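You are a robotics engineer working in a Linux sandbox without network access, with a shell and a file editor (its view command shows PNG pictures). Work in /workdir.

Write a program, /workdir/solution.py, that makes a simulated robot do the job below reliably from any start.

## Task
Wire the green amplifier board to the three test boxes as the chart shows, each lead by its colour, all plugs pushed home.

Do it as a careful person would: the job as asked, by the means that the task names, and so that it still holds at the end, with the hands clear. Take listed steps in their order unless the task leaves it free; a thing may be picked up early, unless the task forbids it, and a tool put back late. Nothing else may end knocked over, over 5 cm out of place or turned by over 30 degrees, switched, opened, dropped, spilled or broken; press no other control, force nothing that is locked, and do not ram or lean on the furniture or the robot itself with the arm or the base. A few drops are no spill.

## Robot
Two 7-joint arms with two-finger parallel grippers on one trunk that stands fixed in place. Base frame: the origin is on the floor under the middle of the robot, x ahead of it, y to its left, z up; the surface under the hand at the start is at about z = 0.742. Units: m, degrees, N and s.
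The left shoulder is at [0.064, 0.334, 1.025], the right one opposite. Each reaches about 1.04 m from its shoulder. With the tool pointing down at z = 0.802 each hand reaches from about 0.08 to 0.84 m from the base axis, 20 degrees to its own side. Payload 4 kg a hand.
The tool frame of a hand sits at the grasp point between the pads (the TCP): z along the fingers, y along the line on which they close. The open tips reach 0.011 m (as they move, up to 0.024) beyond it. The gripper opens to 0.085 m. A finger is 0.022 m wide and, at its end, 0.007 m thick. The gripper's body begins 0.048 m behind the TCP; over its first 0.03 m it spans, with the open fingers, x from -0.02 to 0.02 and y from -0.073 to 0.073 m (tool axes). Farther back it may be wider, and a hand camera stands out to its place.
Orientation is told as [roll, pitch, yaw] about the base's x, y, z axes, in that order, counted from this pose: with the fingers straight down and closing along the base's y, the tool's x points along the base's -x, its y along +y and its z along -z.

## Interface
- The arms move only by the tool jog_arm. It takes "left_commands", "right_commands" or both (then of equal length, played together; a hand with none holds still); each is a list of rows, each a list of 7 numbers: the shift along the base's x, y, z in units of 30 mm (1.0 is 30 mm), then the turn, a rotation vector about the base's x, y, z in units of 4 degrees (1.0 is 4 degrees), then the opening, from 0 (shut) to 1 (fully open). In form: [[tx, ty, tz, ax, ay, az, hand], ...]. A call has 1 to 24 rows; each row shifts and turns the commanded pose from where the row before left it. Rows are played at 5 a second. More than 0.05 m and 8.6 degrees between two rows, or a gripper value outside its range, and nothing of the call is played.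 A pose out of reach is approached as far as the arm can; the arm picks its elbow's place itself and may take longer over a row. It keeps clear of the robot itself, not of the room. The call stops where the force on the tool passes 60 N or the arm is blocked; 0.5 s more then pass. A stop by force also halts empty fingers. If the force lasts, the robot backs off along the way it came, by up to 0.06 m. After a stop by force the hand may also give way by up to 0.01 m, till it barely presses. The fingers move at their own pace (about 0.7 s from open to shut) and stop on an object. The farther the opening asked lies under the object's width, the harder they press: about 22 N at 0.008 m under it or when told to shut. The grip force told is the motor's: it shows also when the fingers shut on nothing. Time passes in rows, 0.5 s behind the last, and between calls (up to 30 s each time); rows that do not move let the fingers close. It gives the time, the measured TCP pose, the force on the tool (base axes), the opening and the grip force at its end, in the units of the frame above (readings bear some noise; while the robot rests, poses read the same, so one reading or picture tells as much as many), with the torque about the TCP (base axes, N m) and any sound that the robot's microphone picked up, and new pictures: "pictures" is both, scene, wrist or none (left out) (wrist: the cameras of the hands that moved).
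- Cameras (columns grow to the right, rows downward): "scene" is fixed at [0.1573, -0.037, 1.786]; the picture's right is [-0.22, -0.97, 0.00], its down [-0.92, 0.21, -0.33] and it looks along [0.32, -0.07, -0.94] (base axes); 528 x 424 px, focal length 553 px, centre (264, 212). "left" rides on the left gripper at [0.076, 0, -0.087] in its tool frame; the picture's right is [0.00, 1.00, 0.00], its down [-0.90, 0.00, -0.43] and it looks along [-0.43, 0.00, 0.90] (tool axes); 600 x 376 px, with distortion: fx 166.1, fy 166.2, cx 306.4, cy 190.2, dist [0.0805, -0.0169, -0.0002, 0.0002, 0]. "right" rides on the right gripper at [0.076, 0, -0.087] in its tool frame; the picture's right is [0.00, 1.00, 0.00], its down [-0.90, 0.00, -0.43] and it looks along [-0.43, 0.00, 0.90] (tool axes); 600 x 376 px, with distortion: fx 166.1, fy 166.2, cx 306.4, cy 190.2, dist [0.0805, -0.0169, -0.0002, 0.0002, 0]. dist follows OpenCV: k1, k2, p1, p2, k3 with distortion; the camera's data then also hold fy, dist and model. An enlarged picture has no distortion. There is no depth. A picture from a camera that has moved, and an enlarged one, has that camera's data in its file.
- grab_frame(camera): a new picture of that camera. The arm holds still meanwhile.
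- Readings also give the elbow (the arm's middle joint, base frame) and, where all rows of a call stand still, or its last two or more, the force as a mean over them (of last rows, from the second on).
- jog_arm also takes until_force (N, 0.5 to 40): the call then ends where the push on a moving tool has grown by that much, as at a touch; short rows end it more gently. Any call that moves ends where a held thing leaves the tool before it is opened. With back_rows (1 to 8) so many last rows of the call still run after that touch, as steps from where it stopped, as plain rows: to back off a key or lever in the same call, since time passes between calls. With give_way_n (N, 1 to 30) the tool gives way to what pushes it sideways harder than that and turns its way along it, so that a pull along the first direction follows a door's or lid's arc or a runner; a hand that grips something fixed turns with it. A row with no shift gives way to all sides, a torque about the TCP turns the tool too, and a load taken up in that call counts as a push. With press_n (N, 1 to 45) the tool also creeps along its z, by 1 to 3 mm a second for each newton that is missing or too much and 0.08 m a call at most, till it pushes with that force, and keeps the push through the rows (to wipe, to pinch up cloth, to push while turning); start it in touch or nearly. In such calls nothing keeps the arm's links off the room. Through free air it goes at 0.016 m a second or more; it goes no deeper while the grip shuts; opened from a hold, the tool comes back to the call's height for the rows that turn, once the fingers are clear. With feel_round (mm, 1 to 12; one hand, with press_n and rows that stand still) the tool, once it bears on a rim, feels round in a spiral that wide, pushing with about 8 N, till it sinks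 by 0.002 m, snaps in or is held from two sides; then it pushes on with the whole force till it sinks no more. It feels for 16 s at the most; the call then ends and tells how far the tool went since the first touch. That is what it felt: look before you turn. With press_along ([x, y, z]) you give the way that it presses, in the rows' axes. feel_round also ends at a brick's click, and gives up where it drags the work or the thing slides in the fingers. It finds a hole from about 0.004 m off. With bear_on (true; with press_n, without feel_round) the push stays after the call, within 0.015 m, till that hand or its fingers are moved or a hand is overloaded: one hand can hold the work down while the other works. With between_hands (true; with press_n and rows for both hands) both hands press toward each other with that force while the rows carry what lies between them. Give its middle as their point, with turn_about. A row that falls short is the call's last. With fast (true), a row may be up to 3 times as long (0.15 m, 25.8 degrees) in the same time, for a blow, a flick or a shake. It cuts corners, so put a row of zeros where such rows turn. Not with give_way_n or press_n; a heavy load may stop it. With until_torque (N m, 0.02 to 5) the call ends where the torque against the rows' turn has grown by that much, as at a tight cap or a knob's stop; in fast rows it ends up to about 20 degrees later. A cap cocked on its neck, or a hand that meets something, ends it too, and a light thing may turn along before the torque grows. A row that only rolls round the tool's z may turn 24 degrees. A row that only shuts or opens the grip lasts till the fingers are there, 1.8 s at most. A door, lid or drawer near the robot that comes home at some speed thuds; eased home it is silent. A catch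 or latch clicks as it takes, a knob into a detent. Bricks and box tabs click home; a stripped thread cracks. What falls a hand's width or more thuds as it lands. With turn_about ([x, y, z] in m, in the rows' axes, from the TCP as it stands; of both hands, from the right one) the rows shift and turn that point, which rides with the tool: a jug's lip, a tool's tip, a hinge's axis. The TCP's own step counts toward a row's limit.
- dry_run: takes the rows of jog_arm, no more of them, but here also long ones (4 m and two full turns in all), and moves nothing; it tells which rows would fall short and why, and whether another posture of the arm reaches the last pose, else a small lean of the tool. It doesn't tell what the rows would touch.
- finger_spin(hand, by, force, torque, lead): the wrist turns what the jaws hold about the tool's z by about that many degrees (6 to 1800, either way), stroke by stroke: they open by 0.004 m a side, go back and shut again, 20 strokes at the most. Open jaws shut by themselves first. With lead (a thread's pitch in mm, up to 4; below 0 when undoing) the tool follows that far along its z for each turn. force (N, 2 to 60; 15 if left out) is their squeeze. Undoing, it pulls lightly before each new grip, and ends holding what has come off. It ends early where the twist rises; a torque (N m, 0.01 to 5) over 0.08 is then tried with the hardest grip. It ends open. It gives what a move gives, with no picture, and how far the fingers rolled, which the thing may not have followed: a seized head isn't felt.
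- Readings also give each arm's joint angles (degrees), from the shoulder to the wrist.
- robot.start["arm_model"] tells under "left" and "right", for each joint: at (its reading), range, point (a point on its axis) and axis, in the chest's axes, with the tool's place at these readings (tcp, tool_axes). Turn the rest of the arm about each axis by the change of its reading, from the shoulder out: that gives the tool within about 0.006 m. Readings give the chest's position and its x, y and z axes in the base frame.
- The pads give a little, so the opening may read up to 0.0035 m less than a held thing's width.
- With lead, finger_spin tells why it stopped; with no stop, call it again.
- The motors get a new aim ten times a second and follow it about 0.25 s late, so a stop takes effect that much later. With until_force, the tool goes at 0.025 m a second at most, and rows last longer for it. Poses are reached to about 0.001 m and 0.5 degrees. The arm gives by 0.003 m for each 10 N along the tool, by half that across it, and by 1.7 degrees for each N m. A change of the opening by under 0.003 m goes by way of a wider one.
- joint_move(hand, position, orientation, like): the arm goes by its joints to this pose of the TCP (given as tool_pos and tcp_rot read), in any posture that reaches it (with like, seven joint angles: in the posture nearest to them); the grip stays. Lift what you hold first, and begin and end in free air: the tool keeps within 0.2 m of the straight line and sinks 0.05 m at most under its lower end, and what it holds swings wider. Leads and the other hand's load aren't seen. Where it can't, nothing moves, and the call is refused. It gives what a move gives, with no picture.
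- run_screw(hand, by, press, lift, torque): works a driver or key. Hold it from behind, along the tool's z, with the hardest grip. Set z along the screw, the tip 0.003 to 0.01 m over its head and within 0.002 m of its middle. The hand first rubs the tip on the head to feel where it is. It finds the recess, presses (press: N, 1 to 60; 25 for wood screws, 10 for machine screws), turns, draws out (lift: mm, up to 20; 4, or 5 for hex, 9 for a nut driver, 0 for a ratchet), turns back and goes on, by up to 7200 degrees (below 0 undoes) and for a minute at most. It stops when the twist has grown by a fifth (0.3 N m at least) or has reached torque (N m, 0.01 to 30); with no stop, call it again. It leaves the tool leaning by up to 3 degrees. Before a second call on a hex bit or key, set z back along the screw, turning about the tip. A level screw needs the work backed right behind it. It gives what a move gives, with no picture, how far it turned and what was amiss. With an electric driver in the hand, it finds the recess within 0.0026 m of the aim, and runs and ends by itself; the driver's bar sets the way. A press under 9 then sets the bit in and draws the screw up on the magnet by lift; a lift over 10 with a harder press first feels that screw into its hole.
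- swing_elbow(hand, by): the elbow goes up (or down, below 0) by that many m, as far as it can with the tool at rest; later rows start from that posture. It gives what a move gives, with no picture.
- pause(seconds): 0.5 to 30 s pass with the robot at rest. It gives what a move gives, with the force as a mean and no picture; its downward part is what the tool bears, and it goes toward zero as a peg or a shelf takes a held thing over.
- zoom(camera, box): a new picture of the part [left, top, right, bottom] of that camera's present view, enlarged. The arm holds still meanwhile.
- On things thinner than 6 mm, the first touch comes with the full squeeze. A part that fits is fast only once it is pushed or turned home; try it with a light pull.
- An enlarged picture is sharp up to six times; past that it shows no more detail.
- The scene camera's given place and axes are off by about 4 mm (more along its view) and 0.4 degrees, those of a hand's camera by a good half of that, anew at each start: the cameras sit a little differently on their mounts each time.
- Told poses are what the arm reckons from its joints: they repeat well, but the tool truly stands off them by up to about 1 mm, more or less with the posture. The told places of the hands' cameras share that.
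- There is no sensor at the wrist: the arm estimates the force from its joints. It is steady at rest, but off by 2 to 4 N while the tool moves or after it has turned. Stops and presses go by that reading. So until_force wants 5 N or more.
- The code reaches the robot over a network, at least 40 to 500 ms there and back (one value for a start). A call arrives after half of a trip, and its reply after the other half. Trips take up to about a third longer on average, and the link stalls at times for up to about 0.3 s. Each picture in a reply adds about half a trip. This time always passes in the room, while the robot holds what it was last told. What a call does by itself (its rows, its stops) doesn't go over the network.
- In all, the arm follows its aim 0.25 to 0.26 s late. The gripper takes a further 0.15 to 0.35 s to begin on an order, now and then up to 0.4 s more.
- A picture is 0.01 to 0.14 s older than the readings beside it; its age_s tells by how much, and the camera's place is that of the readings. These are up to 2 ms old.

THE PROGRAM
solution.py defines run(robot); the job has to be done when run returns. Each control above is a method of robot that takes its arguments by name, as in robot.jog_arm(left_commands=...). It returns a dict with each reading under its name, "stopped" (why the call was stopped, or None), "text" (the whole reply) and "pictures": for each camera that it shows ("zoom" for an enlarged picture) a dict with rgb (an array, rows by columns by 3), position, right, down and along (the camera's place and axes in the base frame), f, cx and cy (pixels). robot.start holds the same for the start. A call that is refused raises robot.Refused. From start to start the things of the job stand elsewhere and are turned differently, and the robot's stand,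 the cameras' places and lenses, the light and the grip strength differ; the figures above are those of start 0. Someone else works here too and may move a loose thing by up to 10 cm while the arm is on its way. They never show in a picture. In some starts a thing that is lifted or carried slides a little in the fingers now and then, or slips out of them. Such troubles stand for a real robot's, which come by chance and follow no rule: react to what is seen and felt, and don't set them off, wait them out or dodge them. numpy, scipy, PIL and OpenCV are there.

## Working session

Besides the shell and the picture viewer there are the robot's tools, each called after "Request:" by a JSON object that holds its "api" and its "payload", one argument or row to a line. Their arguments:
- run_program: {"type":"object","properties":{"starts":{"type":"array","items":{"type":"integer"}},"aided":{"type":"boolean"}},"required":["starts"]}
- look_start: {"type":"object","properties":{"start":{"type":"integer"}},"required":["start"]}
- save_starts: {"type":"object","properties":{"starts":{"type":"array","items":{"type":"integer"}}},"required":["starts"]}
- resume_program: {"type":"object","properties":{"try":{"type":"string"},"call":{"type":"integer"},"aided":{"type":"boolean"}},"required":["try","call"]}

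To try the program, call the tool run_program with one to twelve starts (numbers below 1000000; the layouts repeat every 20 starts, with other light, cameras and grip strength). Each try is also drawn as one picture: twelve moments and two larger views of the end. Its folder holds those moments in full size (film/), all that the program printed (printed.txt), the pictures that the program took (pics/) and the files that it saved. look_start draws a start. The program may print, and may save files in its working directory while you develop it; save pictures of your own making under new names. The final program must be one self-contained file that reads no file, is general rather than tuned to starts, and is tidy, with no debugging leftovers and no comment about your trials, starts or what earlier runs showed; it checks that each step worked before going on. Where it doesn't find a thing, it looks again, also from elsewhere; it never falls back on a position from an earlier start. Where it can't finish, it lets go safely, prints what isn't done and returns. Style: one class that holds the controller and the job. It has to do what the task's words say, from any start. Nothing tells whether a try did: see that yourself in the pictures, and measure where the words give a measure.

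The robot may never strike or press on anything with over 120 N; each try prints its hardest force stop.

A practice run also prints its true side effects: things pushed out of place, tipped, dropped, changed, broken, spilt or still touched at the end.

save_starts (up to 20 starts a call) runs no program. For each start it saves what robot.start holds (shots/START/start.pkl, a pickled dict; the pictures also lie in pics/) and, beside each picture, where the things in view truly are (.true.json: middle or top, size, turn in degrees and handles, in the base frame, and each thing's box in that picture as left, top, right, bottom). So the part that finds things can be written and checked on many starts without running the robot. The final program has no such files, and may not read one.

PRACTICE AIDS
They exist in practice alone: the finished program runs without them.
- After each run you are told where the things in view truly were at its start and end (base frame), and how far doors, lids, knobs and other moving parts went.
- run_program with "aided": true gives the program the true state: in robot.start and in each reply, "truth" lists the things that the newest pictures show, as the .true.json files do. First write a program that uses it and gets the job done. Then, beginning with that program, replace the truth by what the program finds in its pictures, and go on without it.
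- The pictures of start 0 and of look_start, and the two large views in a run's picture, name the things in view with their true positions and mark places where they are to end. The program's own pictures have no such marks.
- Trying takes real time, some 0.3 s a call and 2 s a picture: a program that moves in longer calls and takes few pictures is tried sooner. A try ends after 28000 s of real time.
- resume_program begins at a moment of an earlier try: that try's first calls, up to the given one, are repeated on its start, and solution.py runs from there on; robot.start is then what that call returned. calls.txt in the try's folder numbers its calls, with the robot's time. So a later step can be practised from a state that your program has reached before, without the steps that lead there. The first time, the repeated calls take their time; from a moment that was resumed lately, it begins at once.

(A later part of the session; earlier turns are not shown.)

View /workdir/v/m.png

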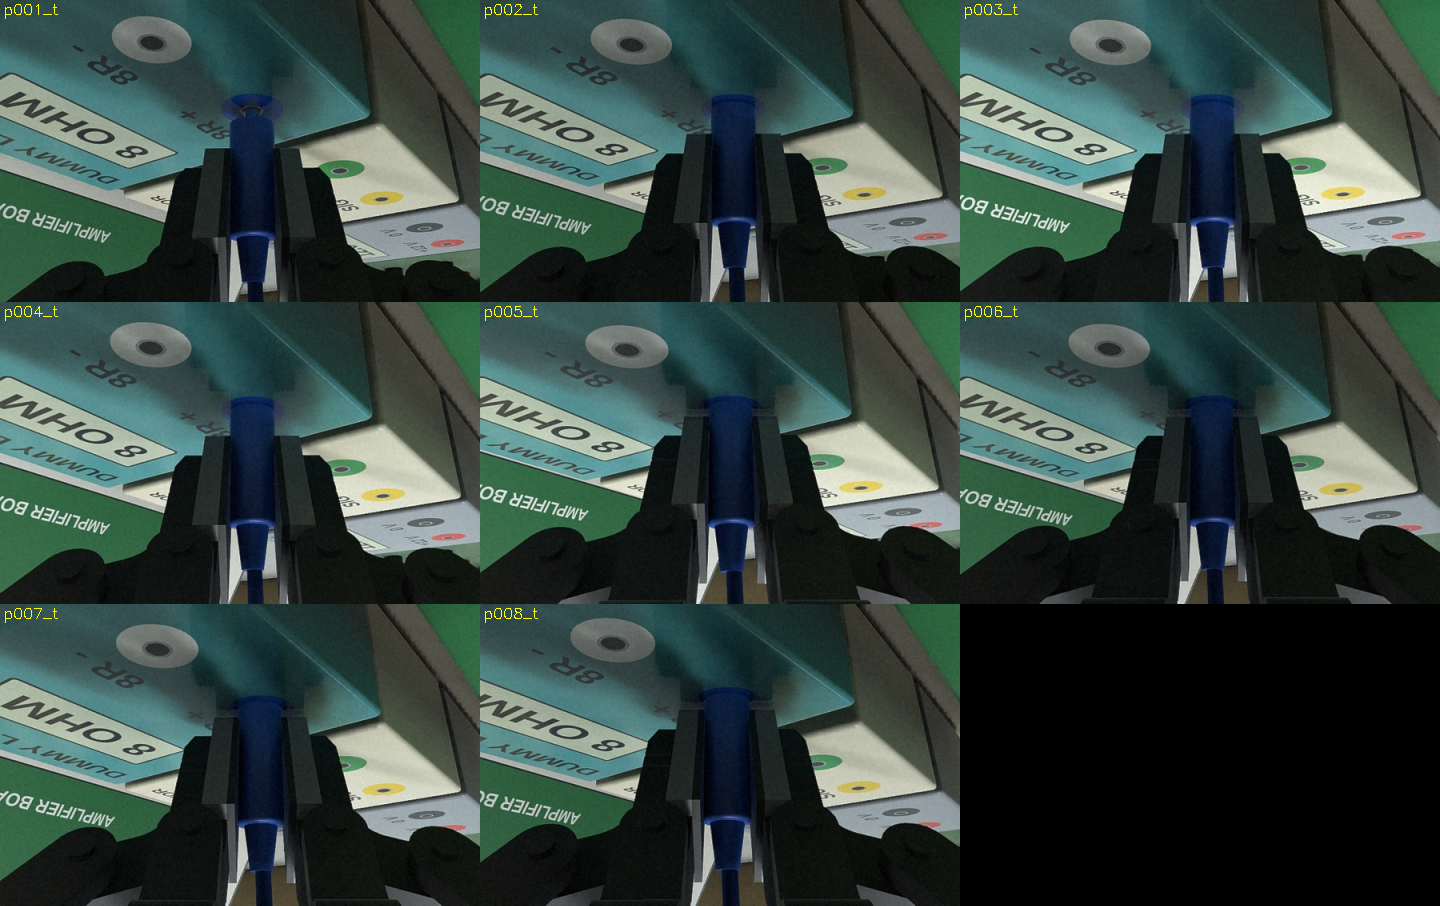

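```bash
cd /workdir; ls; cat build.py; cat src/10_head.py src/20_motion.py
```

```text
__pycache__
build.py
dev.py
lib0.py
main.py
mont.py
pics
runs
shots
solution.py
src
start0
t1.py
t2.py
t3.py
t4.py
t5.py
v
import glob,sys
src=''.join(open(f).read() for f in sorted(glob.glob('/workdir/src/*.py')))
open('/workdir/main.py','w').write(src)
import cv2
import numpy as np
from scipy.optimize import least_squares, linear_sum_assignment
from scipy.spatial.transform import Rotation

HANDS = ("left", "right")
OTHER = {"left": "right", "right": "left"}
UP = np.array([0.0, 0.0, 1.0])
FINGERS_DOWN = np.diag([-1.0, 1.0, -1.0])

# Sizes of the things, m.
TABLE_Z = 0.742
BOARD_HEIGHT, BOX_HEIGHT = 0.035, 0.055
PITCH = 0.038
PIN, BODY, TAIL = 0.017, 0.030, 0.010
PIN_RADIUS, BODY_RADIUS, CABLE_RADIUS = 0.002, 0.006, 0.0018

# How the hands lean while they hold a plug upright, degrees.
LEAN = 35.0
HEADING = {"left": 0.0, "right": 55.0}


class Wiring:
    def __init__(self, robot):
        self.robot = robot
        self.state = dict(robot.start)
        self.opening = {hand: min(1.0, self.gap(hand) / 0.085) for hand in HANDS}
        self.chain = {hand: self.read_chain(hand) for hand in HANDS}
        self.wall_y = -0.47
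        self.table_z = TABLE_Z
        self.sockets = {}
        self.station = None

    # ------------------------------------------------------------------ readings

    def pose(self, hand):
        turn = Rotation.from_euler("xyz", self.state[hand + "_tcp_rot"], degrees=True)
        return np.array(self.state[hand + "_tool_pos"]), turn.as_matrix() @ FINGERS_DOWN

    def joints(self, hand):
        return np.radians(self.state[hand + "_joint angles"])

    def gap(self, hand):
        return self.state[hand + "_finger_gap"]

    def force(self, hand):
        return np.array(self.state[hand + "_contact_force"])

    def call(self, control, **arguments):
        reply = getattr(self.robot, control)(**arguments)
        self.state.update(reply)
        return reply

    # ------------------------------------------------------------------ arm model

    @staticmethod
    def attitude(heading, lean=0.0):
        """Tool axes with the fingers leaning toward `heading` and the camera on the near, lower side."""
        return Rotation.from_euler("yz", [-lean, heading], degrees=True).as_matrix() @ FINGERS_DOWN

    def read_chain(self, hand):
        model = self.state["arm_model"][hand]
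        axes, origin = np.array(self.state["chest axes"]).T, np.array(self.state["chest position"])
        joint_axes = np.array(model["axis"]) @ axes.T
        joint_axes /= np.linalg.norm(joint_axes, axis=1, keepdims=True)
        cross = np.array([np.cross(np.eye(3), axis) for axis in joint_axes])
        return dict(at=np.radians(model["at"]), range=np.radians(model["range"]), axes=joint_axes,
                    cross=cross, cross2=cross @ cross, points=np.array(model["point"]) @ axes.T + origin,
                    tcp=axes @ model["tcp"] + origin,
                    tool=Rotation.from_matrix(axes @ np.array(model["tool_axes"]).T).as_matrix())

    def forward(self, hand, q):
        """Tool position, tool axes, joint points and Jacobian at the joint angles q."""
        chain = self.chain[hand]
        change = (q - chain["at"])[:, None, None]
        turns = np.eye(3) + np.sin(change) * chain["cross"] + (1 - np.cos(change)) * chain["cross2"]
        turn, shift = np.eye(3), np.zeros(3)
        points, axes = np.empty((7, 3)), np.empty((7, 3))
        for i in range(7):
            points[i], axes[i] = turn @ chain["points"][i] + shift, turn @ chain["axes"][i]
            turn = turn @ turns[i]
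            shift = points[i] - turn @ chain["points"][i]
        tcp = turn @ chain["tcp"] + shift
        return tcp, turn @ chain["tool"], points, np.vstack([np.cross(axes, tcp - points).T, axes.T])

    def inverse(self, hand, q, position, axes, steps=25):
        """The joint angles for a pose that lie nearest to q, or None."""
        q = np.array(q, float)
        for _ in range(steps):
            tcp, tool, _, jacobian = self.forward(hand, q)
            error = np.r_[position - tcp, cv2.Rodrigues(axes @ tool.T)[0].ravel()]
            if np.abs(error).max() < 2e-4:
                return q
            step = jacobian.T @ np.linalg.solve(jacobian @ jacobian.T + 2e-5 * np.eye(6), error)
            q += step * min(1.0, 0.3 / np.abs(step).max())
        return None

    def spheres(self, hand, q):
        """Centres and radii of spheres that cover the arm."""
        tcp, tool, points, _ = self.forward(hand, q)
        links = np.vstack([np.linspace(points[1], points[3], 7), np.linspace(points[3], points[5], 6)[1:]])
        parts = np.array([[0, 0, -0.25, 0.048], [0, 0, -0.19, 0.048], [0, 0, -0.14, 0.048],
                          [-0.005, 0, -0.085, 0.048], [0.076, 0, -0.09, 0.025],
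                          [0.06, 0.03, -0.14, 0.025], [0.06, -0.03, -0.14, 0.025],
                          [0, 0.035, -0.045, 0.03], [0, -0.035, -0.045, 0.03], [0, 0, 0, 0.022]])
        return (np.vstack([links, tcp + parts[:, :3] @ tool.T]),
                np.r_[np.full(len(links), 0.055), parts[:, 3]])

    def clearance(self, hand, q, other_q=None):
        """Least distance of the arm from the side wall, the chart and the other arm."""
        centres, radii = self.spheres(hand, q)
        others, other_radii = self.spheres(OTHER[hand], self.joints(OTHER[hand]) if other_q is None else other_q)
        apart = np.linalg.norm(centres[:, None] - others, axis=2) - radii[:, None] - other_radii
        room = min((centres[:, 1] - radii).min() - self.wall_y, apart.min() - 0.015)
        if self.station is not None:
            local = self.to_station(centres)
            front = (0.25 - local[:, 0]) * 0.88 + (centres[:, 2] - self.table_z) * 0.47
            outside = np.maximum.reduce([front, np.abs(local[:, 1]) - 0.23, centres[:, 2] - self.table_z - 0.29])
            room = min(room, (outside - radii).min())
        return room

    def slack(self, hand, q):
        """Least distance of a joint from its limits, radians."""
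        limits = self.chain[hand]["range"]
        return min((q - limits[:, 0]).min(), (limits[:, 1] - q).min())

    def discomfort(self, hand, q):
        """Low for a posture with the elbow up, the wrist bent, and room all round."""
        limits = self.chain[hand]["range"]
        near_limit = np.maximum(0, 0.5 - np.minimum(q - limits[:, 0], limits[:, 1] - q)[[0, 2, 4, 5, 6]])
        return (8 * (near_limit ** 2).sum() + 0.3 * q[2] ** 2 + 2 * max(0, 0.75 - q[5]) ** 2
                + 600 * max(0, 0.06 - self.clearance(hand, q)) ** 2)

    def postures(self, hand, position, axes):
        """The postures that reach a pose within the joints' limits, the most comfortable first."""
        wrist = position - 0.31 * axes[:, 2] - self.chain[hand]["points"][1]
        azimuth = np.arctan2(wrist[1], wrist[0]) * np.sign(self.chain[hand]["axes"][0, 2])
        seeds = [np.array([azimuth, 0.6, 0, 1.5, 0, 0.9, roll]) for roll in (0, 1.6, -1.6, 3.1)]
        seed = min(seeds, key=lambda q: -np.trace(self.forward(hand, q)[1].T @ axes))
        first = self.inverse(hand, seed, position, axes, 80)
        if first is None:
            return []
        family = [first]
        for sign in (1, -1):
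            q, way = first, sign * np.eye(7)[2]
            for _ in range(18):
                null = np.linalg.svd(self.forward(hand, q)[3])[2][-1]
                way = null * np.sign(null @ way)
                q = self.inverse(hand, q + 0.22 * way, position, axes)
                if q is None:
                    break
                family.append(q)
        family += [q * [1, 1, 1, 1, 1, -1, 1] + [0, 0, 0, 0, np.pi, 0, np.pi] for q in family if q[5] < 0]
        family = [(q + np.pi) % (2 * np.pi) - np.pi for q in family]
        family = [q for q in family if self.slack(hand, q) > 0.08]
        return sorted(family, key=lambda q: self.discomfort(hand, q))

    @staticmethod
    def between(start, end, count):
        """`count` evenly spaced poses after `start`, up to `end`."""
        turn = Rotation.from_matrix(end[1] @ start[1].T).as_rotvec()
        return [(start[0] + t * (end[0] - start[0]), Rotation.from_rotvec(t * turn).as_matrix() @ start[1])
                for t in np.arange(1, count + 1) / count]

    @staticmethod
    def rows_needed(start, end, step):
        angle = Rotation.from_matrix(end[1] @ start[1].T).magnitude()
        return int(max(1, np.ceil(np.linalg.norm(end[0] - start[0]) / step), np.ceil(angle / np.radians(7))))

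    def follow(self, hand, q, end):
        """The posture in which a straight move from q to the pose `end` arrives, or None if it is unsafe."""
        start = self.forward(hand, q)[:2]
        least = min(0.005, self.clearance(hand, q) - 0.002)
        tightest = min(0.04, self.slack(hand, q) - 0.01)
        for position, axes in self.between(start, end, self.rows_needed(start, end, 0.03)):
            q = self.inverse(hand, q, position, axes)
            if q is None or self.slack(hand, q) < tightest or self.clearance(hand, q) < least:
                return None
        return q

    def sweep_is_clear(self, hand, q, lowest):
        """Whether the arm can go by its joints from where it is to q, with the tool above `lowest`."""
        start = self.joints(hand)
        least = min(0.005, self.clearance(hand, start) - 0.002)
        return all(self.clearance(hand, on_way) >= least and self.forward(hand, on_way)[0][2] > lowest
                   for on_way in np.linspace(start, q, 16))

    # ------------------------------------------------------------------ moves

    def jog(self, goals, step=0.035, rest=0, **options):
        """Move one or both hands straight to their goals, {hand: (position, axes)}. Returns why it stopped."""
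        starts = {hand: self.pose(hand) for hand in goals}
        count = max(self.rows_needed(starts[hand], goals[hand], step) for hand in goals)
        rows = {}
        for hand, (position, axes) in goals.items():
            turn = Rotation.from_matrix(axes @ starts[hand][1].T).as_rotvec(degrees=True)
            row = np.r_[(position - starts[hand][0]) / 0.03, turn / 4] / count
            rows[hand] = [[*row.tolist(), self.opening[hand]]] * count + [[0] * 6 + [self.opening[hand]]] * rest
        for first in range(0, count + rest, 24):
            commands = {hand + "_commands": rows[hand][first:first + 24] for hand in goals}
            stopped = self.call("jog_arm", **commands, **options)["stopped"]
            if stopped:
                return stopped
        return None

    def shift(self, hand, by, **options):
        position, axes = self.pose(hand)
        return self.jog({hand: (position + by, axes)}, **options)

    def settle(self, hand, position, axes):
        """Take out what is left of the pose error."""
        for _ in range(2):
            if np.linalg.norm(self.pose(hand)[0] - position) > 0.0005:
                self.jog({hand: (position, axes)})

    def swing(self, hand, position, axes, q):
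        """Go by the joints to a pose, into the posture q."""
        orientation = Rotation.from_matrix(axes @ FINGERS_DOWN).as_euler("xyz", degrees=True)
        try:
            reply = self.call("joint_move", hand=hand, position=position.tolist(),
                              orientation=orientation.tolist(), like=np.degrees(q).tolist())
        except self.robot.Refused:
            return False
        return not reply["stopped"]

    def travel(self, hand, position, axes, lowest=None, step=0.035):
        """Bring a hand through free air to a pose and into a good posture. Returns whether it is there."""
        position = np.array(position, float)
        if lowest is None:
            lowest = min(position[2], self.pose(hand)[0][2]) - 0.04
        straight = self.follow(hand, self.joints(hand), (position, axes))
        worst = np.inf if straight is None else self.discomfort(hand, straight)
        if worst > 0.6:
            for q in self.postures(hand, position, axes)[:12]:
                if self.discomfort(hand, q) > worst - 0.3:
                    break
                if self.sweep_is_clear(hand, q, lowest) and self.swing(hand, position, axes, q):
                    return True
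        if straight is None or self.jog({hand: (position, axes)}, step):
            return False
        return np.linalg.norm(self.pose(hand)[0] - position) < 0.01

    def grip(self, hand, width):
        """Open or shut the fingers toward `width`; returns the gap they reach."""
        self.opening[hand] = float(np.clip(width / 0.085, 0, 1))
        self.call("jog_arm", **{hand + "_commands": [[0] * 6 + [self.opening[hand]]]})
        return self.gap(hand)
```

```bash
cd /workdir; cat src/30_camera.py src/40_survey.py; cat dev.py; cat solution.py; cat mont.py
```

```text
    # ------------------------------------------------------------------ cameras

    @staticmethod
    def project(picture, points):
        """Pixels of base-frame points."""
        offset = np.asarray(points) - picture["position"]
        depth = np.maximum(offset @ picture["along"], 1e-3)
        x, y = offset @ picture["right"] / depth, offset @ picture["down"] / depth
        if picture.get("dist") is not None:
            square = np.minimum(x * x + y * y, 4.0)
            scale = 1 + picture["dist"][0] * square + picture["dist"][1] * square ** 2
            x, y = x * scale, y * scale
        return np.stack([x * picture["f"] + picture["cx"], y * picture["f"] + picture["cy"]], axis=-1)

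    def sample(self, picture, points, image=None):
        """What the picture shows at base-frame points (rows x columns x 3), and where it shows anything."""
        pixels = self.project(picture, points).astype(np.float32)
        height, width = picture["rgb"].shape[:2]
        inside = ((pixels >= 0) & (pixels <= (width - 1, height - 1))).all(axis=-1)
        image = picture["rgb"].astype(np.float32) if image is None else image
        return cv2.remap(image, pixels[..., 0], pixels[..., 1], cv2.INTER_LINEAR, None, cv2.BORDER_REPLICATE), inside

    def camera(self, hand):
        """The hand camera's data at the hand's present pose."""
        first = self.robot.start["pictures"][hand]
        turn = Rotation.from_euler("xyz", self.robot.start[hand + "_tcp_rot"], degrees=True)
        position, axes = self.pose(hand)
        turn = axes @ (turn.as_matrix() @ FINGERS_DOWN).T
        view = dict(first, position=position + turn @ (first["position"] - self.robot.start[hand + "_tool_pos"]))
        view.update({name: turn @ first[name] for name in ("right", "down", "along")})
        return view

    def look(self, hand, centre, reach):
        """An enlarged picture of the space within `reach` (m, along x, y, z) of the centre."""
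        corners = centre + np.array(np.meshgrid(*[[-1, 1]] * 3)).reshape(3, -1).T * reach
        view = self.camera(hand)
        pixels = self.project(view, corners)
        size = np.array(view["rgb"].shape[1::-1])
        low, high = np.clip(pixels.min(axis=0), 0, size), np.clip(pixels.max(axis=0), 0, size)
        half = size * np.clip(((high - low) / size).max(), 1 / 6, 0.75) / 2
        middle = np.clip((low + high) / 2, half, size - half)
        box = [int(round(value)) for value in (*(middle - half), *(middle + half))]
        return self.call("zoom", camera=hand, box=box)["pictures"]["zoom"]

    @staticmethod
    def grid(centre, half_x, half_y, cell):
        """Points of a level plane round the centre; rows run along x, columns along y."""
        xs = np.arange(-round(half_x / cell), round(half_x / cell) + 1) * cell
        ys = np.arange(-round(half_y / cell), round(half_y / cell) + 1) * cell
        x, y = np.meshgrid(xs, ys, indexing="ij")
        return np.asarray(centre) + np.stack([x, y, 0 * x], axis=-1)

    def to_station(self, points):
        """Base-frame points as (beyond the board's row of sockets, left of its middle)."""
        origin, axes = self.station
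        return (np.asarray(points) - origin) @ axes[:, :2]

    def from_station(self, beyond, left, z):
        origin, axes = self.station
        return np.r_[(origin + axes @ [beyond, left, 0])[:2], z]

    # ------------------------------------------------------------------ finding the sockets

    def find_board(self, picture):
        """Look for a row of six gold rings on green; returns (score, middle of the row, its turn)."""
        cell = 0.002
        points = self.grid((0.52, -0.08, self.table_z + BOARD_HEIGHT), 0.25, 0.36, cell)
        top, inside = self.sample(picture, points)
        red, green = np.log(top[..., 0] + 8), np.log(top[..., 1] + 8)
        disc = cv2.getStructuringElement(cv2.MORPH_ELLIPSE, (7, 7)).astype(np.float32)
        around = cv2.getStructuringElement(cv2.MORPH_ELLIPSE, (17, 17)).astype(np.float32)
        around[2:15, 2:15] *= 1 - cv2.getStructuringElement(cv2.MORPH_ELLIPSE, (13, 13))
        brighter = cv2.filter2D(red, -1, disc / disc.sum()) - cv2.filter2D(red, -1, around / around.sum())
        greener = cv2.filter2D(green - red, -1, around / around.sum())
        ring = np.clip(np.minimum(brighter, greener), 0, 0.6) * inside
        best = (0.0, None, 0.0)
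        for turn in np.radians(np.arange(-20, 20.1, 1.0)):
            way = np.array([np.cos(turn), -np.sin(turn)]) * PITCH / cell
            row = sum(cv2.warpAffine(ring, np.c_[np.eye(2), (i - 2.5) * way], ring.shape[::-1]) for i in range(6)) / 6
            peak = np.unravel_index(row.argmax(), row.shape)
            if row[peak] > best[0]:
                best = (row[peak], points[peak], turn)
        return best

    def ring_scores(self, picture, centre, reach, cell):
        """How well each point of a level patch fits the middle of a socket's ring and hole."""
        margin = round(0.011 / cell)
        points = self.grid(centre, reach[0] + margin * cell, reach[1] + margin * cell, cell)
        top, inside = self.sample(picture, points)
        top = cv2.GaussianBlur(np.sqrt(top), (0, 0), 0.0003 / cell)
        gx, gy = cv2.Sobel(top, cv2.CV_32F, 0, 1), cv2.Sobel(top, cv2.CV_32F, 1, 0)
        along, across = (gx * gx - gy * gy).sum(axis=2), 2 * (gx * gy).sum(axis=2)
        strength = (gx * gx + gy * gy).sum(axis=2) + (0.002 * 8 / 0.0003 * cell * 2) ** 2 * 150
        x, y = self.grid((0, 0, 0), margin * cell, margin * cell, cell).transpose(2, 0, 1)[:2]
        radius, angle = np.hypot(x, y), np.arctan2(y, x)
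        ring = 0.0085 if centre[2] < self.table_z + (BOARD_HEIGHT + BOX_HEIGHT) / 2 else 0.0080
        outer, inner = np.exp(-((radius - ring) / 0.0007) ** 2), np.exp(-((radius - 0.0025) / 0.0007) ** 2)
        weight = 0.6 * outer / outer.sum() + 0.4 * inner / inner.sum()
        score = (cv2.filter2D(along / strength * inside, -1, weight * np.cos(2 * angle))
                 + cv2.filter2D(across / strength * inside, -1, weight * np.sin(2 * angle)))
        return score[margin:-margin, margin:-margin], points[margin:-margin, margin:-margin]

    def find_ring(self, picture, centre, reach):
        """The middle of the socket within `reach` of the centre, at the centre's height, and its score."""
        score, points = self.ring_scores(picture, centre, (reach, reach), 0.0003)
        peak = np.maximum(score - 0.9 * score.max(), 0)
        if not peak.any():
            return centre, 0.0
        return (points * peak[..., None]).sum(axis=(0, 1)) / peak.sum(), float(score.max())

    def park(self, hand):
        """Raise a hand to its own side, out of the other's way."""
        if hand == "left":
            return self.travel(hand, (0.45, 0.2, 1.08), self.attitude(0, 10))
        return self.travel(hand, (0.38, -0.27, 1.22), self.attitude(55, 10))

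    def locate_station(self):
        """Find the board and with it the frame of the work place."""
        for x, y in ((0.52, -0.05), (0.45, 0.1), (0.5, -0.15), (0.6, 0.0)):
            if not self.travel("left", (x, y, 1.0), self.attitude(0, 12)):
                continue
            score, middle, turn = self.find_board(self.look("left", np.array([x + 0.03, y - 0.05, 0.78]), (0.17, 0.2, 0)))
            if score > 0.35:
                self.station = (middle, Rotation.from_euler("z", turn).as_matrix())
                self.wall_y = middle[1] - 0.4
                return True
        return False

    def rings_in_view(self, picture):
        """The sockets that a picture shows, {(row, index): (point, score)}; the index counts from the left."""
        seen = {}
        for i in range(6):
            guess = self.from_station(0, (2.5 - i) * PITCH, self.table_z + BOARD_HEIGHT)
            seen["board", i] = self.find_ring(picture, guess, 0.012)
        for box in range(3):
            guess = self.from_station(0.072, (1 - box) * 0.095, self.table_z + BOX_HEIGHT)
            cell = 0.0006
            score, points = self.ring_scores(picture, guess, (0.03, 0.025 + PITCH / 2), cell)
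            pair = cv2.dilate(score, np.ones((7, 3)))
            half = round(PITCH / 2 / cell)
            pair = pair[:, 2 * half:] + pair[:, :-2 * half]
            middle = points[:, half:-half][np.unravel_index(pair.argmax(), pair.shape)]
            for side in range(2):
                seen["box", 2 * box + side] = self.find_ring(picture, middle + (0, (0.5 - side) * PITCH, 0), 0.006)
        return {name: point for name, (point, score) in seen.items() if score > 0.55}

    def survey(self, hand):
        """Measure the sockets with the camera of this hand, held as it will be when it plugs in."""
        axes = self.attitude(HEADING[hand], LEAN)
        sights = {}
        middle = self.from_station(0.035, 0, self.table_z + 0.045)
        for count, (beyond, left, height) in enumerate([(0.0, 0.07, 0.15), (0.04, 0.0, 0.17), (-0.02, -0.04, 0.13),
                                                        (0.03, 0.04, 0.2), (-0.04, 0.02, 0.18), (0.02, -0.05, 0.16)]):
            if count >= 3 and len(sights) == 12 and min(map(len, sights.values())) >= 2:
                break
            if self.travel(hand, self.from_station(beyond, left + (0.04 if hand == "right" else 0), middle[2] + height), axes):
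                picture = self.look(hand, middle, (0.05, 0.135, 0))
                for name, point in self.rings_in_view(picture).items():
                    sights.setdefault(name, []).append((picture["position"], point))
        if len(sights) < 12:
            return False
        for row in ("board", "box"):
            names = [name for name in sights if name[0] == row]

            def crossings(name, z):
                return np.array([eye + (point - eye) * (z - eye[2]) / (point[2] - eye[2]) for eye, point in sights[name]])

            def scatter(z):
                return np.concatenate([(crossings(name, z[0]) - crossings(name, z[0]).mean(axis=0)).ravel() for name in names])

            fit = least_squares(scatter, [sights[names[0]][0][1][2]], loss="soft_l1", f_scale=0.0005, x_scale=0.001)
            self.sockets.update({(hand, *name): np.median(crossings(name, fit.x[0]), axis=0) for name in names})
            print(hand, row, fit.x, np.abs(fit.fun).max(), fit.fun.std())
        return True

import sys,pickle,time,os; sys.path.insert(0,'/workdir')
from main import *
np.set_printoptions(precision=4,suppress=True,linewidth=170)
class Dev(Wiring):
    verbose=True
    def __init__(s,robot): super().__init__(robot); s.n=0; s.tag=''; s.ncall=0
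    def call(s,control,**a):
        try: r=super().call(control,**a)
        except s.robot.Refused as e:
            print('REFUSED',control,e); raise
        s.ncall+=1
        if control in('zoom','grab_frame'):
            for k,p in r['pictures'].items():
                p=dict(p); p['state']={k:v for k,v in s.state.items() if k not in('pictures','arm_model','text')}; p['cam']=a['camera']
                s.n+=1; name=f'p{s.n:03d}_{s.tag}'; p['call']=s.ncall
                pickle.dump(p,open(name+'.pkl','wb')); cv2.imwrite(name+'.png',p['rgb'][...,::-1])
                if s.verbose: print(f'  [{s.ncall}] pic',name,a['camera'])
        elif s.verbose or r['stopped']:
            hs=[h for h in HANDS if h+'_commands' in a or a.get('hand')==h]
            for h in hs: print(f'  [{s.ncall}] t{r["clock"]}',control,h[0],r[h+'_tool_pos'],r[h+'_tcp_rot'],'F',r[h+'_contact_force'],'gap',r[h+'_finger_gap'],'q',[round(x) for x in r[h+'_joint angles']],'STOP '+r['stopped'] if r['stopped'] else '')
        return r
    def truth(s,name): return [t for t in s.state.get('truth',[]) if t['name']==name]
    def scene(s,c=None,rad=0.15,tag='scene'):
        s.tag=tag
        if c is None: return s.call('grab_frame',camera='scene')
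        sc=s.robot.start['pictures']['scene']; u=s.project(sc,c); h=rad*sc['f']/np.linalg.norm(c-sc['position'])
        return s.call('zoom',camera='scene',box=[int(max(0,u[0]-h*1.25)),int(max(0,u[1]-h)),int(min(528,u[0]+h*1.25)),int(min(424,u[1]+h))])
class Fake:
    class Refused(Exception): pass
    def __init__(s,n): s.start=pickle.load(open(f'/workdir/shots/{n}/start.pkl','rb'))
def L(f): return pickle.load(open(f,'rb'))
import sys; sys.path.insert(0,'/workdir')
import pickle
from dev import *
def run(robot):
    s0=pickle.load(open('/workdir/shots/1/start.pkl','rb'))
    class P:
        Refused=robot.Refused; start=s0
        def __getattr__(s,k): return getattr(robot,k)
    w=Dev(P()); w.state.update(robot.start); w.opening={'left':0,'right':0}
    S=np.array([0.6717,-0.1913,0.797]); h='right'
    def tr():
        w.tag='t'; w.look(h,S+[0,0,0.015],(0.02,0.02,0.03)); print('   TRUTH',[(t['centre'],t['tilt']) for t in w.truth('blue plug')])
    tr()
    for f in (16,20,25,32):
        r=w.call('jog_arm',right_commands=[[0]*7]*6,press_n=f,press_along=[0,0,-1]); print(r['text'].split('\n')[0][:300], [k for k in r if 'left' not in k and 'right' not in k]); tr()
    for i in range(6):
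        w.shift(h,[0,0,0.004],rest=2)
    tr()
    w.shift(h,[0,0,0.008])
    r=w.shift(h,[0,0,-0.035],step=0.004,until_force=20); print(r); tr()
    for i in range(3):
        w.shift(h,[0,-0.004,0],rest=2)
    tr()
import sys,cv2,numpy as np
def mont(files,out,cols=2,scale=1.0):
    ims=[cv2.imread(f) if isinstance(f,str) else f for f in files]
    if scale!=1: ims=[cv2.resize(i,None,fx=scale,fy=scale,interpolation=cv2.INTER_AREA if scale<1 else cv2.INTER_CUBIC) for i in ims]
    h=max(i.shape[0] for i in ims); w=max(i.shape[1] for i in ims)
    rows=(len(ims)+cols-1)//cols
    M=np.zeros((rows*h,cols*w,3),np.uint8)
    for k,i in enumerate(ims):
        i=i.copy()
        if isinstance(files[k],str): cv2.putText(i,files[k].split('/')[-1][:-4],(3,14),0,0.5,(0,255,255),1)
        M[k//cols*h:k//cols*h+i.shape[0],k%cols*w:k%cols*w+i.shape[1]]=i
    cv2.imwrite(out,M)
if __name__=='__main__':
    mont(sys.argv[3:],'/workdir/v/m.png',int(sys.argv[1]),float(sys.argv[2]))
```

```bash
cd /workdir; ls runs; ls runs/006_start1 runs/007_start1 runs/008_start1 | head -220 | tr '\n' ' '; cat runs/007_start1/calls.txt | head -150; ls runs/007_start1/*.py
```

```text
002_start1
003_start0
004_start1
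005_start4
006_start1
007_start1
008_start1
runs/006_start1: calls.txt film film.png p001_board.pkl p001_board.png p002_sl.pkl p002_sl.png p003_sl.pkl p003_sl.png p004_sl.pkl p004_sl.png p005_chart.pkl p005_chart.png p006_leadl.pkl p006_leadl.png p007_sr.pkl p007_sr.png p008_sr.pkl p008_sr.png p009_sr.pkl p009_sr.png p010_sr.pkl p010_sr.png p011_sr.pkl p011_sr.png p012_sr.pkl p012_sr.png p013_leadr.pkl p013_leadr.png pics printed.txt sock.pk solution.py  runs/007_start1: calls.txt film film.png p001_t.pkl p001_t.png p002_dang.pkl p002_dang.png p003_t.pkl p003_t.png p004_in.pkl p004_in.png p005_t.pkl p005_t.png p006_held.pkl p006_held.png p007_scene.pkl p007_scene.png p008_scene.pkl p008_scene.png p009_scene.pkl p009_scene.png p010_t.pkl p010_t.png p011_dang.pkl p011_dang.png p012_t.pkl p012_t.png p013_in.pkl p013_in.png p014_t.pkl p014_t.png p015_held.pkl p015_held.png p016_scene.pkl p016_scene.png p017_scene.pkl p017_scene.png p018_t.pkl p018_t.png p019_t.pkl p019_t.png p020_above.pkl p020_above.png p021_t.pkl p021_t.png p022_home.pkl p022_home.png p023_scene.pkl p023_scene.png p024_t.pkl p024_t.png p025_left.pkl p025_left.png p026_scene.pkl p026_scene.png p027_scene.pkl p027_scene.png p028_t.pkl p028_t.png p029_t.pkl p029_t.png p030_above.pkl p030_above.png p031_t.pkl p031_t.png p032_home.pkl p032_home.png p033_scene.pkl p033_scene.png p034_t.pkl p034_t.png p035_left.pkl p035_left.png p036_scene.pkl p036_scene.png p037_scene.pkl p037_scene.png p038_t.pkl p038_t.png pics printed.txt solution.py  runs/008_start1: calls.txt film film.png p001_t.pkl p001_t.png p002_t.pkl p002_t.png p003_t.pkl p003_t.png p004_t.pkl p004_t.png p005_t.pkl p005_t.png p006_t.pkl p006_t.png p007_t.pkl p007_t.png p008_t.pkl p008_t.png pics printed.txt solution.py 1 0.9 s jog_arm
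2 16.4 s joint_move
3 18.9 s jog_arm
4 20.5 s jog_arm
5 22.0 s jog_arm
6 26.2 s jog_arm
7 30.1 s pause
8 30.5 s grab_frame
9 35.8 s joint_move
10 36.1 s zoom
11 38.4 s jog_arm
12 38.7 s grab_frame
13 39.3 s zoom
14 41.6 s jog_arm
15 42.0 s grab_frame
16 42.5 s zoom
17 43.1 s zoom
18 47.7 s jog_arm
19 48.1 s grab_frame
20 49.9 s jog_arm
21 51.4 s jog_arm
22 51.7 s grab_frame
23 55.8 s pause
24 56.1 s grab_frame
25 59.3 s jog_arm
26 59.7 s zoom
27 62.7 s jog_arm
28 63.0 s grab_frame
29 63.6 s zoom
30 65.4 s jog_arm
31 65.8 s grab_frame
32 66.3 s zoom
33 66.9 s zoom
34 71.3 s jog_arm
35 71.7 s zoom
36 72.2 s grab_frame
37 74.0 s jog_arm
38 75.1 s jog_arm
39 76.2 s jog_arm
40 76.5 s grab_frame
41 77.1 s zoom
42 78.7 s jog_arm
43 80.2 s jog_arm
44 81.6 s jog_arm
45 83.1 s jog_arm
46 84.5 s jog_arm
47 86.0 s jog_arm
48 87.4 s jog_arm
49 88.9 s jog_arm
50 90.3 s jog_arm
51 91.8 s jog_arm
52 93.2 s jog_arm
53 94.7 s jog_arm
54 96.1 s jog_arm
55 97.6 s jog_arm
56 97.9 s grab_frame
57 98.5 s zoom
58 99.0 s zoom
59 101.1 s jog_arm
60 101.4 s grab_frame
61 103.5 s jog_arm
62 103.8 s zoom
63 105.5 s jog_arm
64 105.8 s zoom
65 109.5 s jog_arm
66 111.8 s jog_arm
67 112.2 s zoom
68 112.8 s grab_frame
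69 114.4 s jog_arm
70 115.5 s jog_arm
71 116.5 s jog_arm
72 116.8 s grab_frame
73 117.4 s zoom
74 119.0 s jog_arm
75 120.5 s jog_arm
76 121.9 s jog_arm
77 123.4 s jog_arm
78 124.8 s jog_arm
79 126.3 s jog_arm
80 127.7 s jog_arm
81 129.2 s jog_arm
82 130.6 s jog_arm
83 132.1 s jog_arm
84 133.5 s jog_arm
85 135.0 s jog_arm
86 136.4 s jog_arm
87 137.9 s jog_arm
88 138.2 s grab_frame
89 138.8 s zoom
90 139.3 s zoom
91 141.8 s jog_arm
92 142.2 s grab_frame
93 144.2 s jog_arm
94 144.5 s zoom
95 146.2 s jog_arm
96 146.5 s zoom
97 150.0 s jog_arm
98 150.3 s zoom
99 150.9 s grab_frame
runs/007_start1/solution.py
```

View /workdir/start0/pics/000_scene.png

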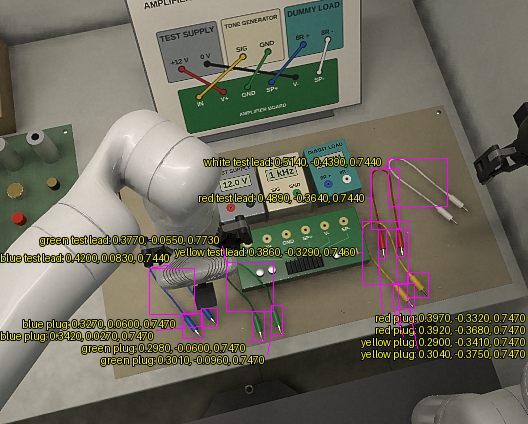

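```bash
cd /workdir; cat runs/007_start1/solution.py; python3 mont.py 3 0.8 runs/007_start1/p002_dang.png runs/007_start1/p004_in.png runs/007_start1/p006_held.png runs/007_start1/p011_dang.png runs/007_start1/p013_in.png runs/007_start1/p015_held.png runs/007_start1/p020_above.png runs/007_start1/p022_home.png runs/007_start1/p025_left.png runs/007_start1/p030_above.png runs/007_start1/p032_home.png runs/007_start1/p035_left.png; cp v/m.png v/m1.png; python3 mont.py 2 1.2 runs/006_start1/p001_board.png runs/006_start1/p005_chart.png runs/006_start1/p006_leadl.png runs/006_start1/p013_leadr.png; cp v/m.png v/m2.png
```

```text
import sys; sys.path.insert(0,'/workdir')
from dev import *
def plugs(w,col):
    w.tag='t'; w.call('grab_frame',camera='scene'); T=w.truth(col+' plug')
    if len(T)<2:
        w.call('grab_frame',camera='left'); T2=w.truth(col+' plug')
        if len(T2)>len(T): T=T2
    print('   TRUTH',[(t['centre'],t['tilt'],t['yaw']) for t in T]); return T
def regrasp(w,h,col):
    w.call('pause',seconds=3)
    o=w.pose(OTHER[h])[0]
    c=np.array(max(plugs(w,col),key=lambda t:np.linalg.norm(t['centre']-o))['centre'])
    R=w.attitude(HEADING[h],LEAN); G=c+[0,0,-0.0285+PIN+0.023]; tcp=G-R[:,2]*0.012
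    fw=np.array([R[0,2],R[1,2],0]);fw/=np.linalg.norm(fw)
    w.opening[h]=0.5
    print(w.travel(h,tcp-fw*0.08,R))
    w.tag='dang'; w.look(h,c,(0.04,0.04,0.05))
    w.jog({h:(tcp,R)},0.015); plugs(w,col); w.tag='in'; w.look(h,c,(0.03,0.03,0.03))
    w.grip(h,0); plugs(w,col); w.tag='held'; w.look(h,c,(0.02,0.02,0.03)); w.scene(c)
def insert(w,h,col,S):
    R=w.attitude(HEADING[h],LEAN)
    def tip():
        p=w.pose(h)[0]; return np.array(min(plugs(w,col),key=lambda t:np.linalg.norm(t['centre']-p))['centre'])-[0,0,0.0285]
    off=tip()-w.pose(h)[0]
    w.jog({h:(S+[0,0,0.008]-off,R)},0.02); w.settle(h,S+[0,0,0.008]-off,R)
    print('tip err',tip()-S); w.tag='above'; w.look(h,S+[0,0,0.015],(0.02,0.02,0.03))
    for i in range(14):
        w.shift(h,[0,0,-0.002],rest=2)
        if w.force(h)[2]>25: break
    print('tip',tip()-S); w.tag='home'; w.look(h,S+[0,0,0.015],(0.02,0.02,0.03)); w.scene(S)
    w.grip(h,0.024); print('tip',tip()-S)
    w.shift(h,-R[:,2]*0.06,step=0.015); w.tag='left'; w.look(h,S+[0,0,0.015],(0.03,0.03,0.04)); w.shift(h,[0,0,0.1]);w.scene(S)
def run(robot):
    w=Dev(robot); col='blue'
    w.sockets,w.station=L('/workdir/runs/006_start1/sock.pk'); w.wall_y=-0.52
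    pl=w.truth(col+' plug')[0]; c=np.array(pl['centre']); R=w.attitude(pl['yaw']-90)
    p,Ra=w.pose('right'); w.travel('right',(p[0],max(p[1],-0.3),1.12),Ra); w.park('right')
    w.opening['left']=0.35
    w.travel('left',c+[0,0,0.08],R); w.jog({'left':(c+[0,0,0.021],R)},0.015); w.grip('left',0)
    w.shift('left',[0,0,0.4],step=0.025)
    w.travel('left',(0.44,0.0,1.22),w.attitude(0,0))
    regrasp(w,'right',col)
    w.jog({'right':(np.array([0.48,-0.08,1.15]),w.attitude(55,35)),'left':(np.array([0.48,0.09,1.03]),w.attitude(0,20))},0.02)
    w.scene(); w.grip('left',0.05); w.shift('left',[-0.05,0.05,0.02]); w.scene()
    regrasp(w,'left',col)
    SR,SL=w.sockets['right','box',4],w.sockets['left','board',3]
    RR,RL=w.attitude(55,35),w.attitude(0,35)
    w.jog({'right':(SR+[0,0,0.12],RR),'left':(SR+[-0.05,0.18,0.12],RL)},0.02); w.scene(SR)
    insert(w,'right',col,SR)
    w.park('right')
    w.jog({'left':(SL+[0,0,0.1],RL)},0.02); w.scene(SR)
    insert(w,'left',col,SL)
    w.park('left'); w.scene(SR); plugs(w,col)
```

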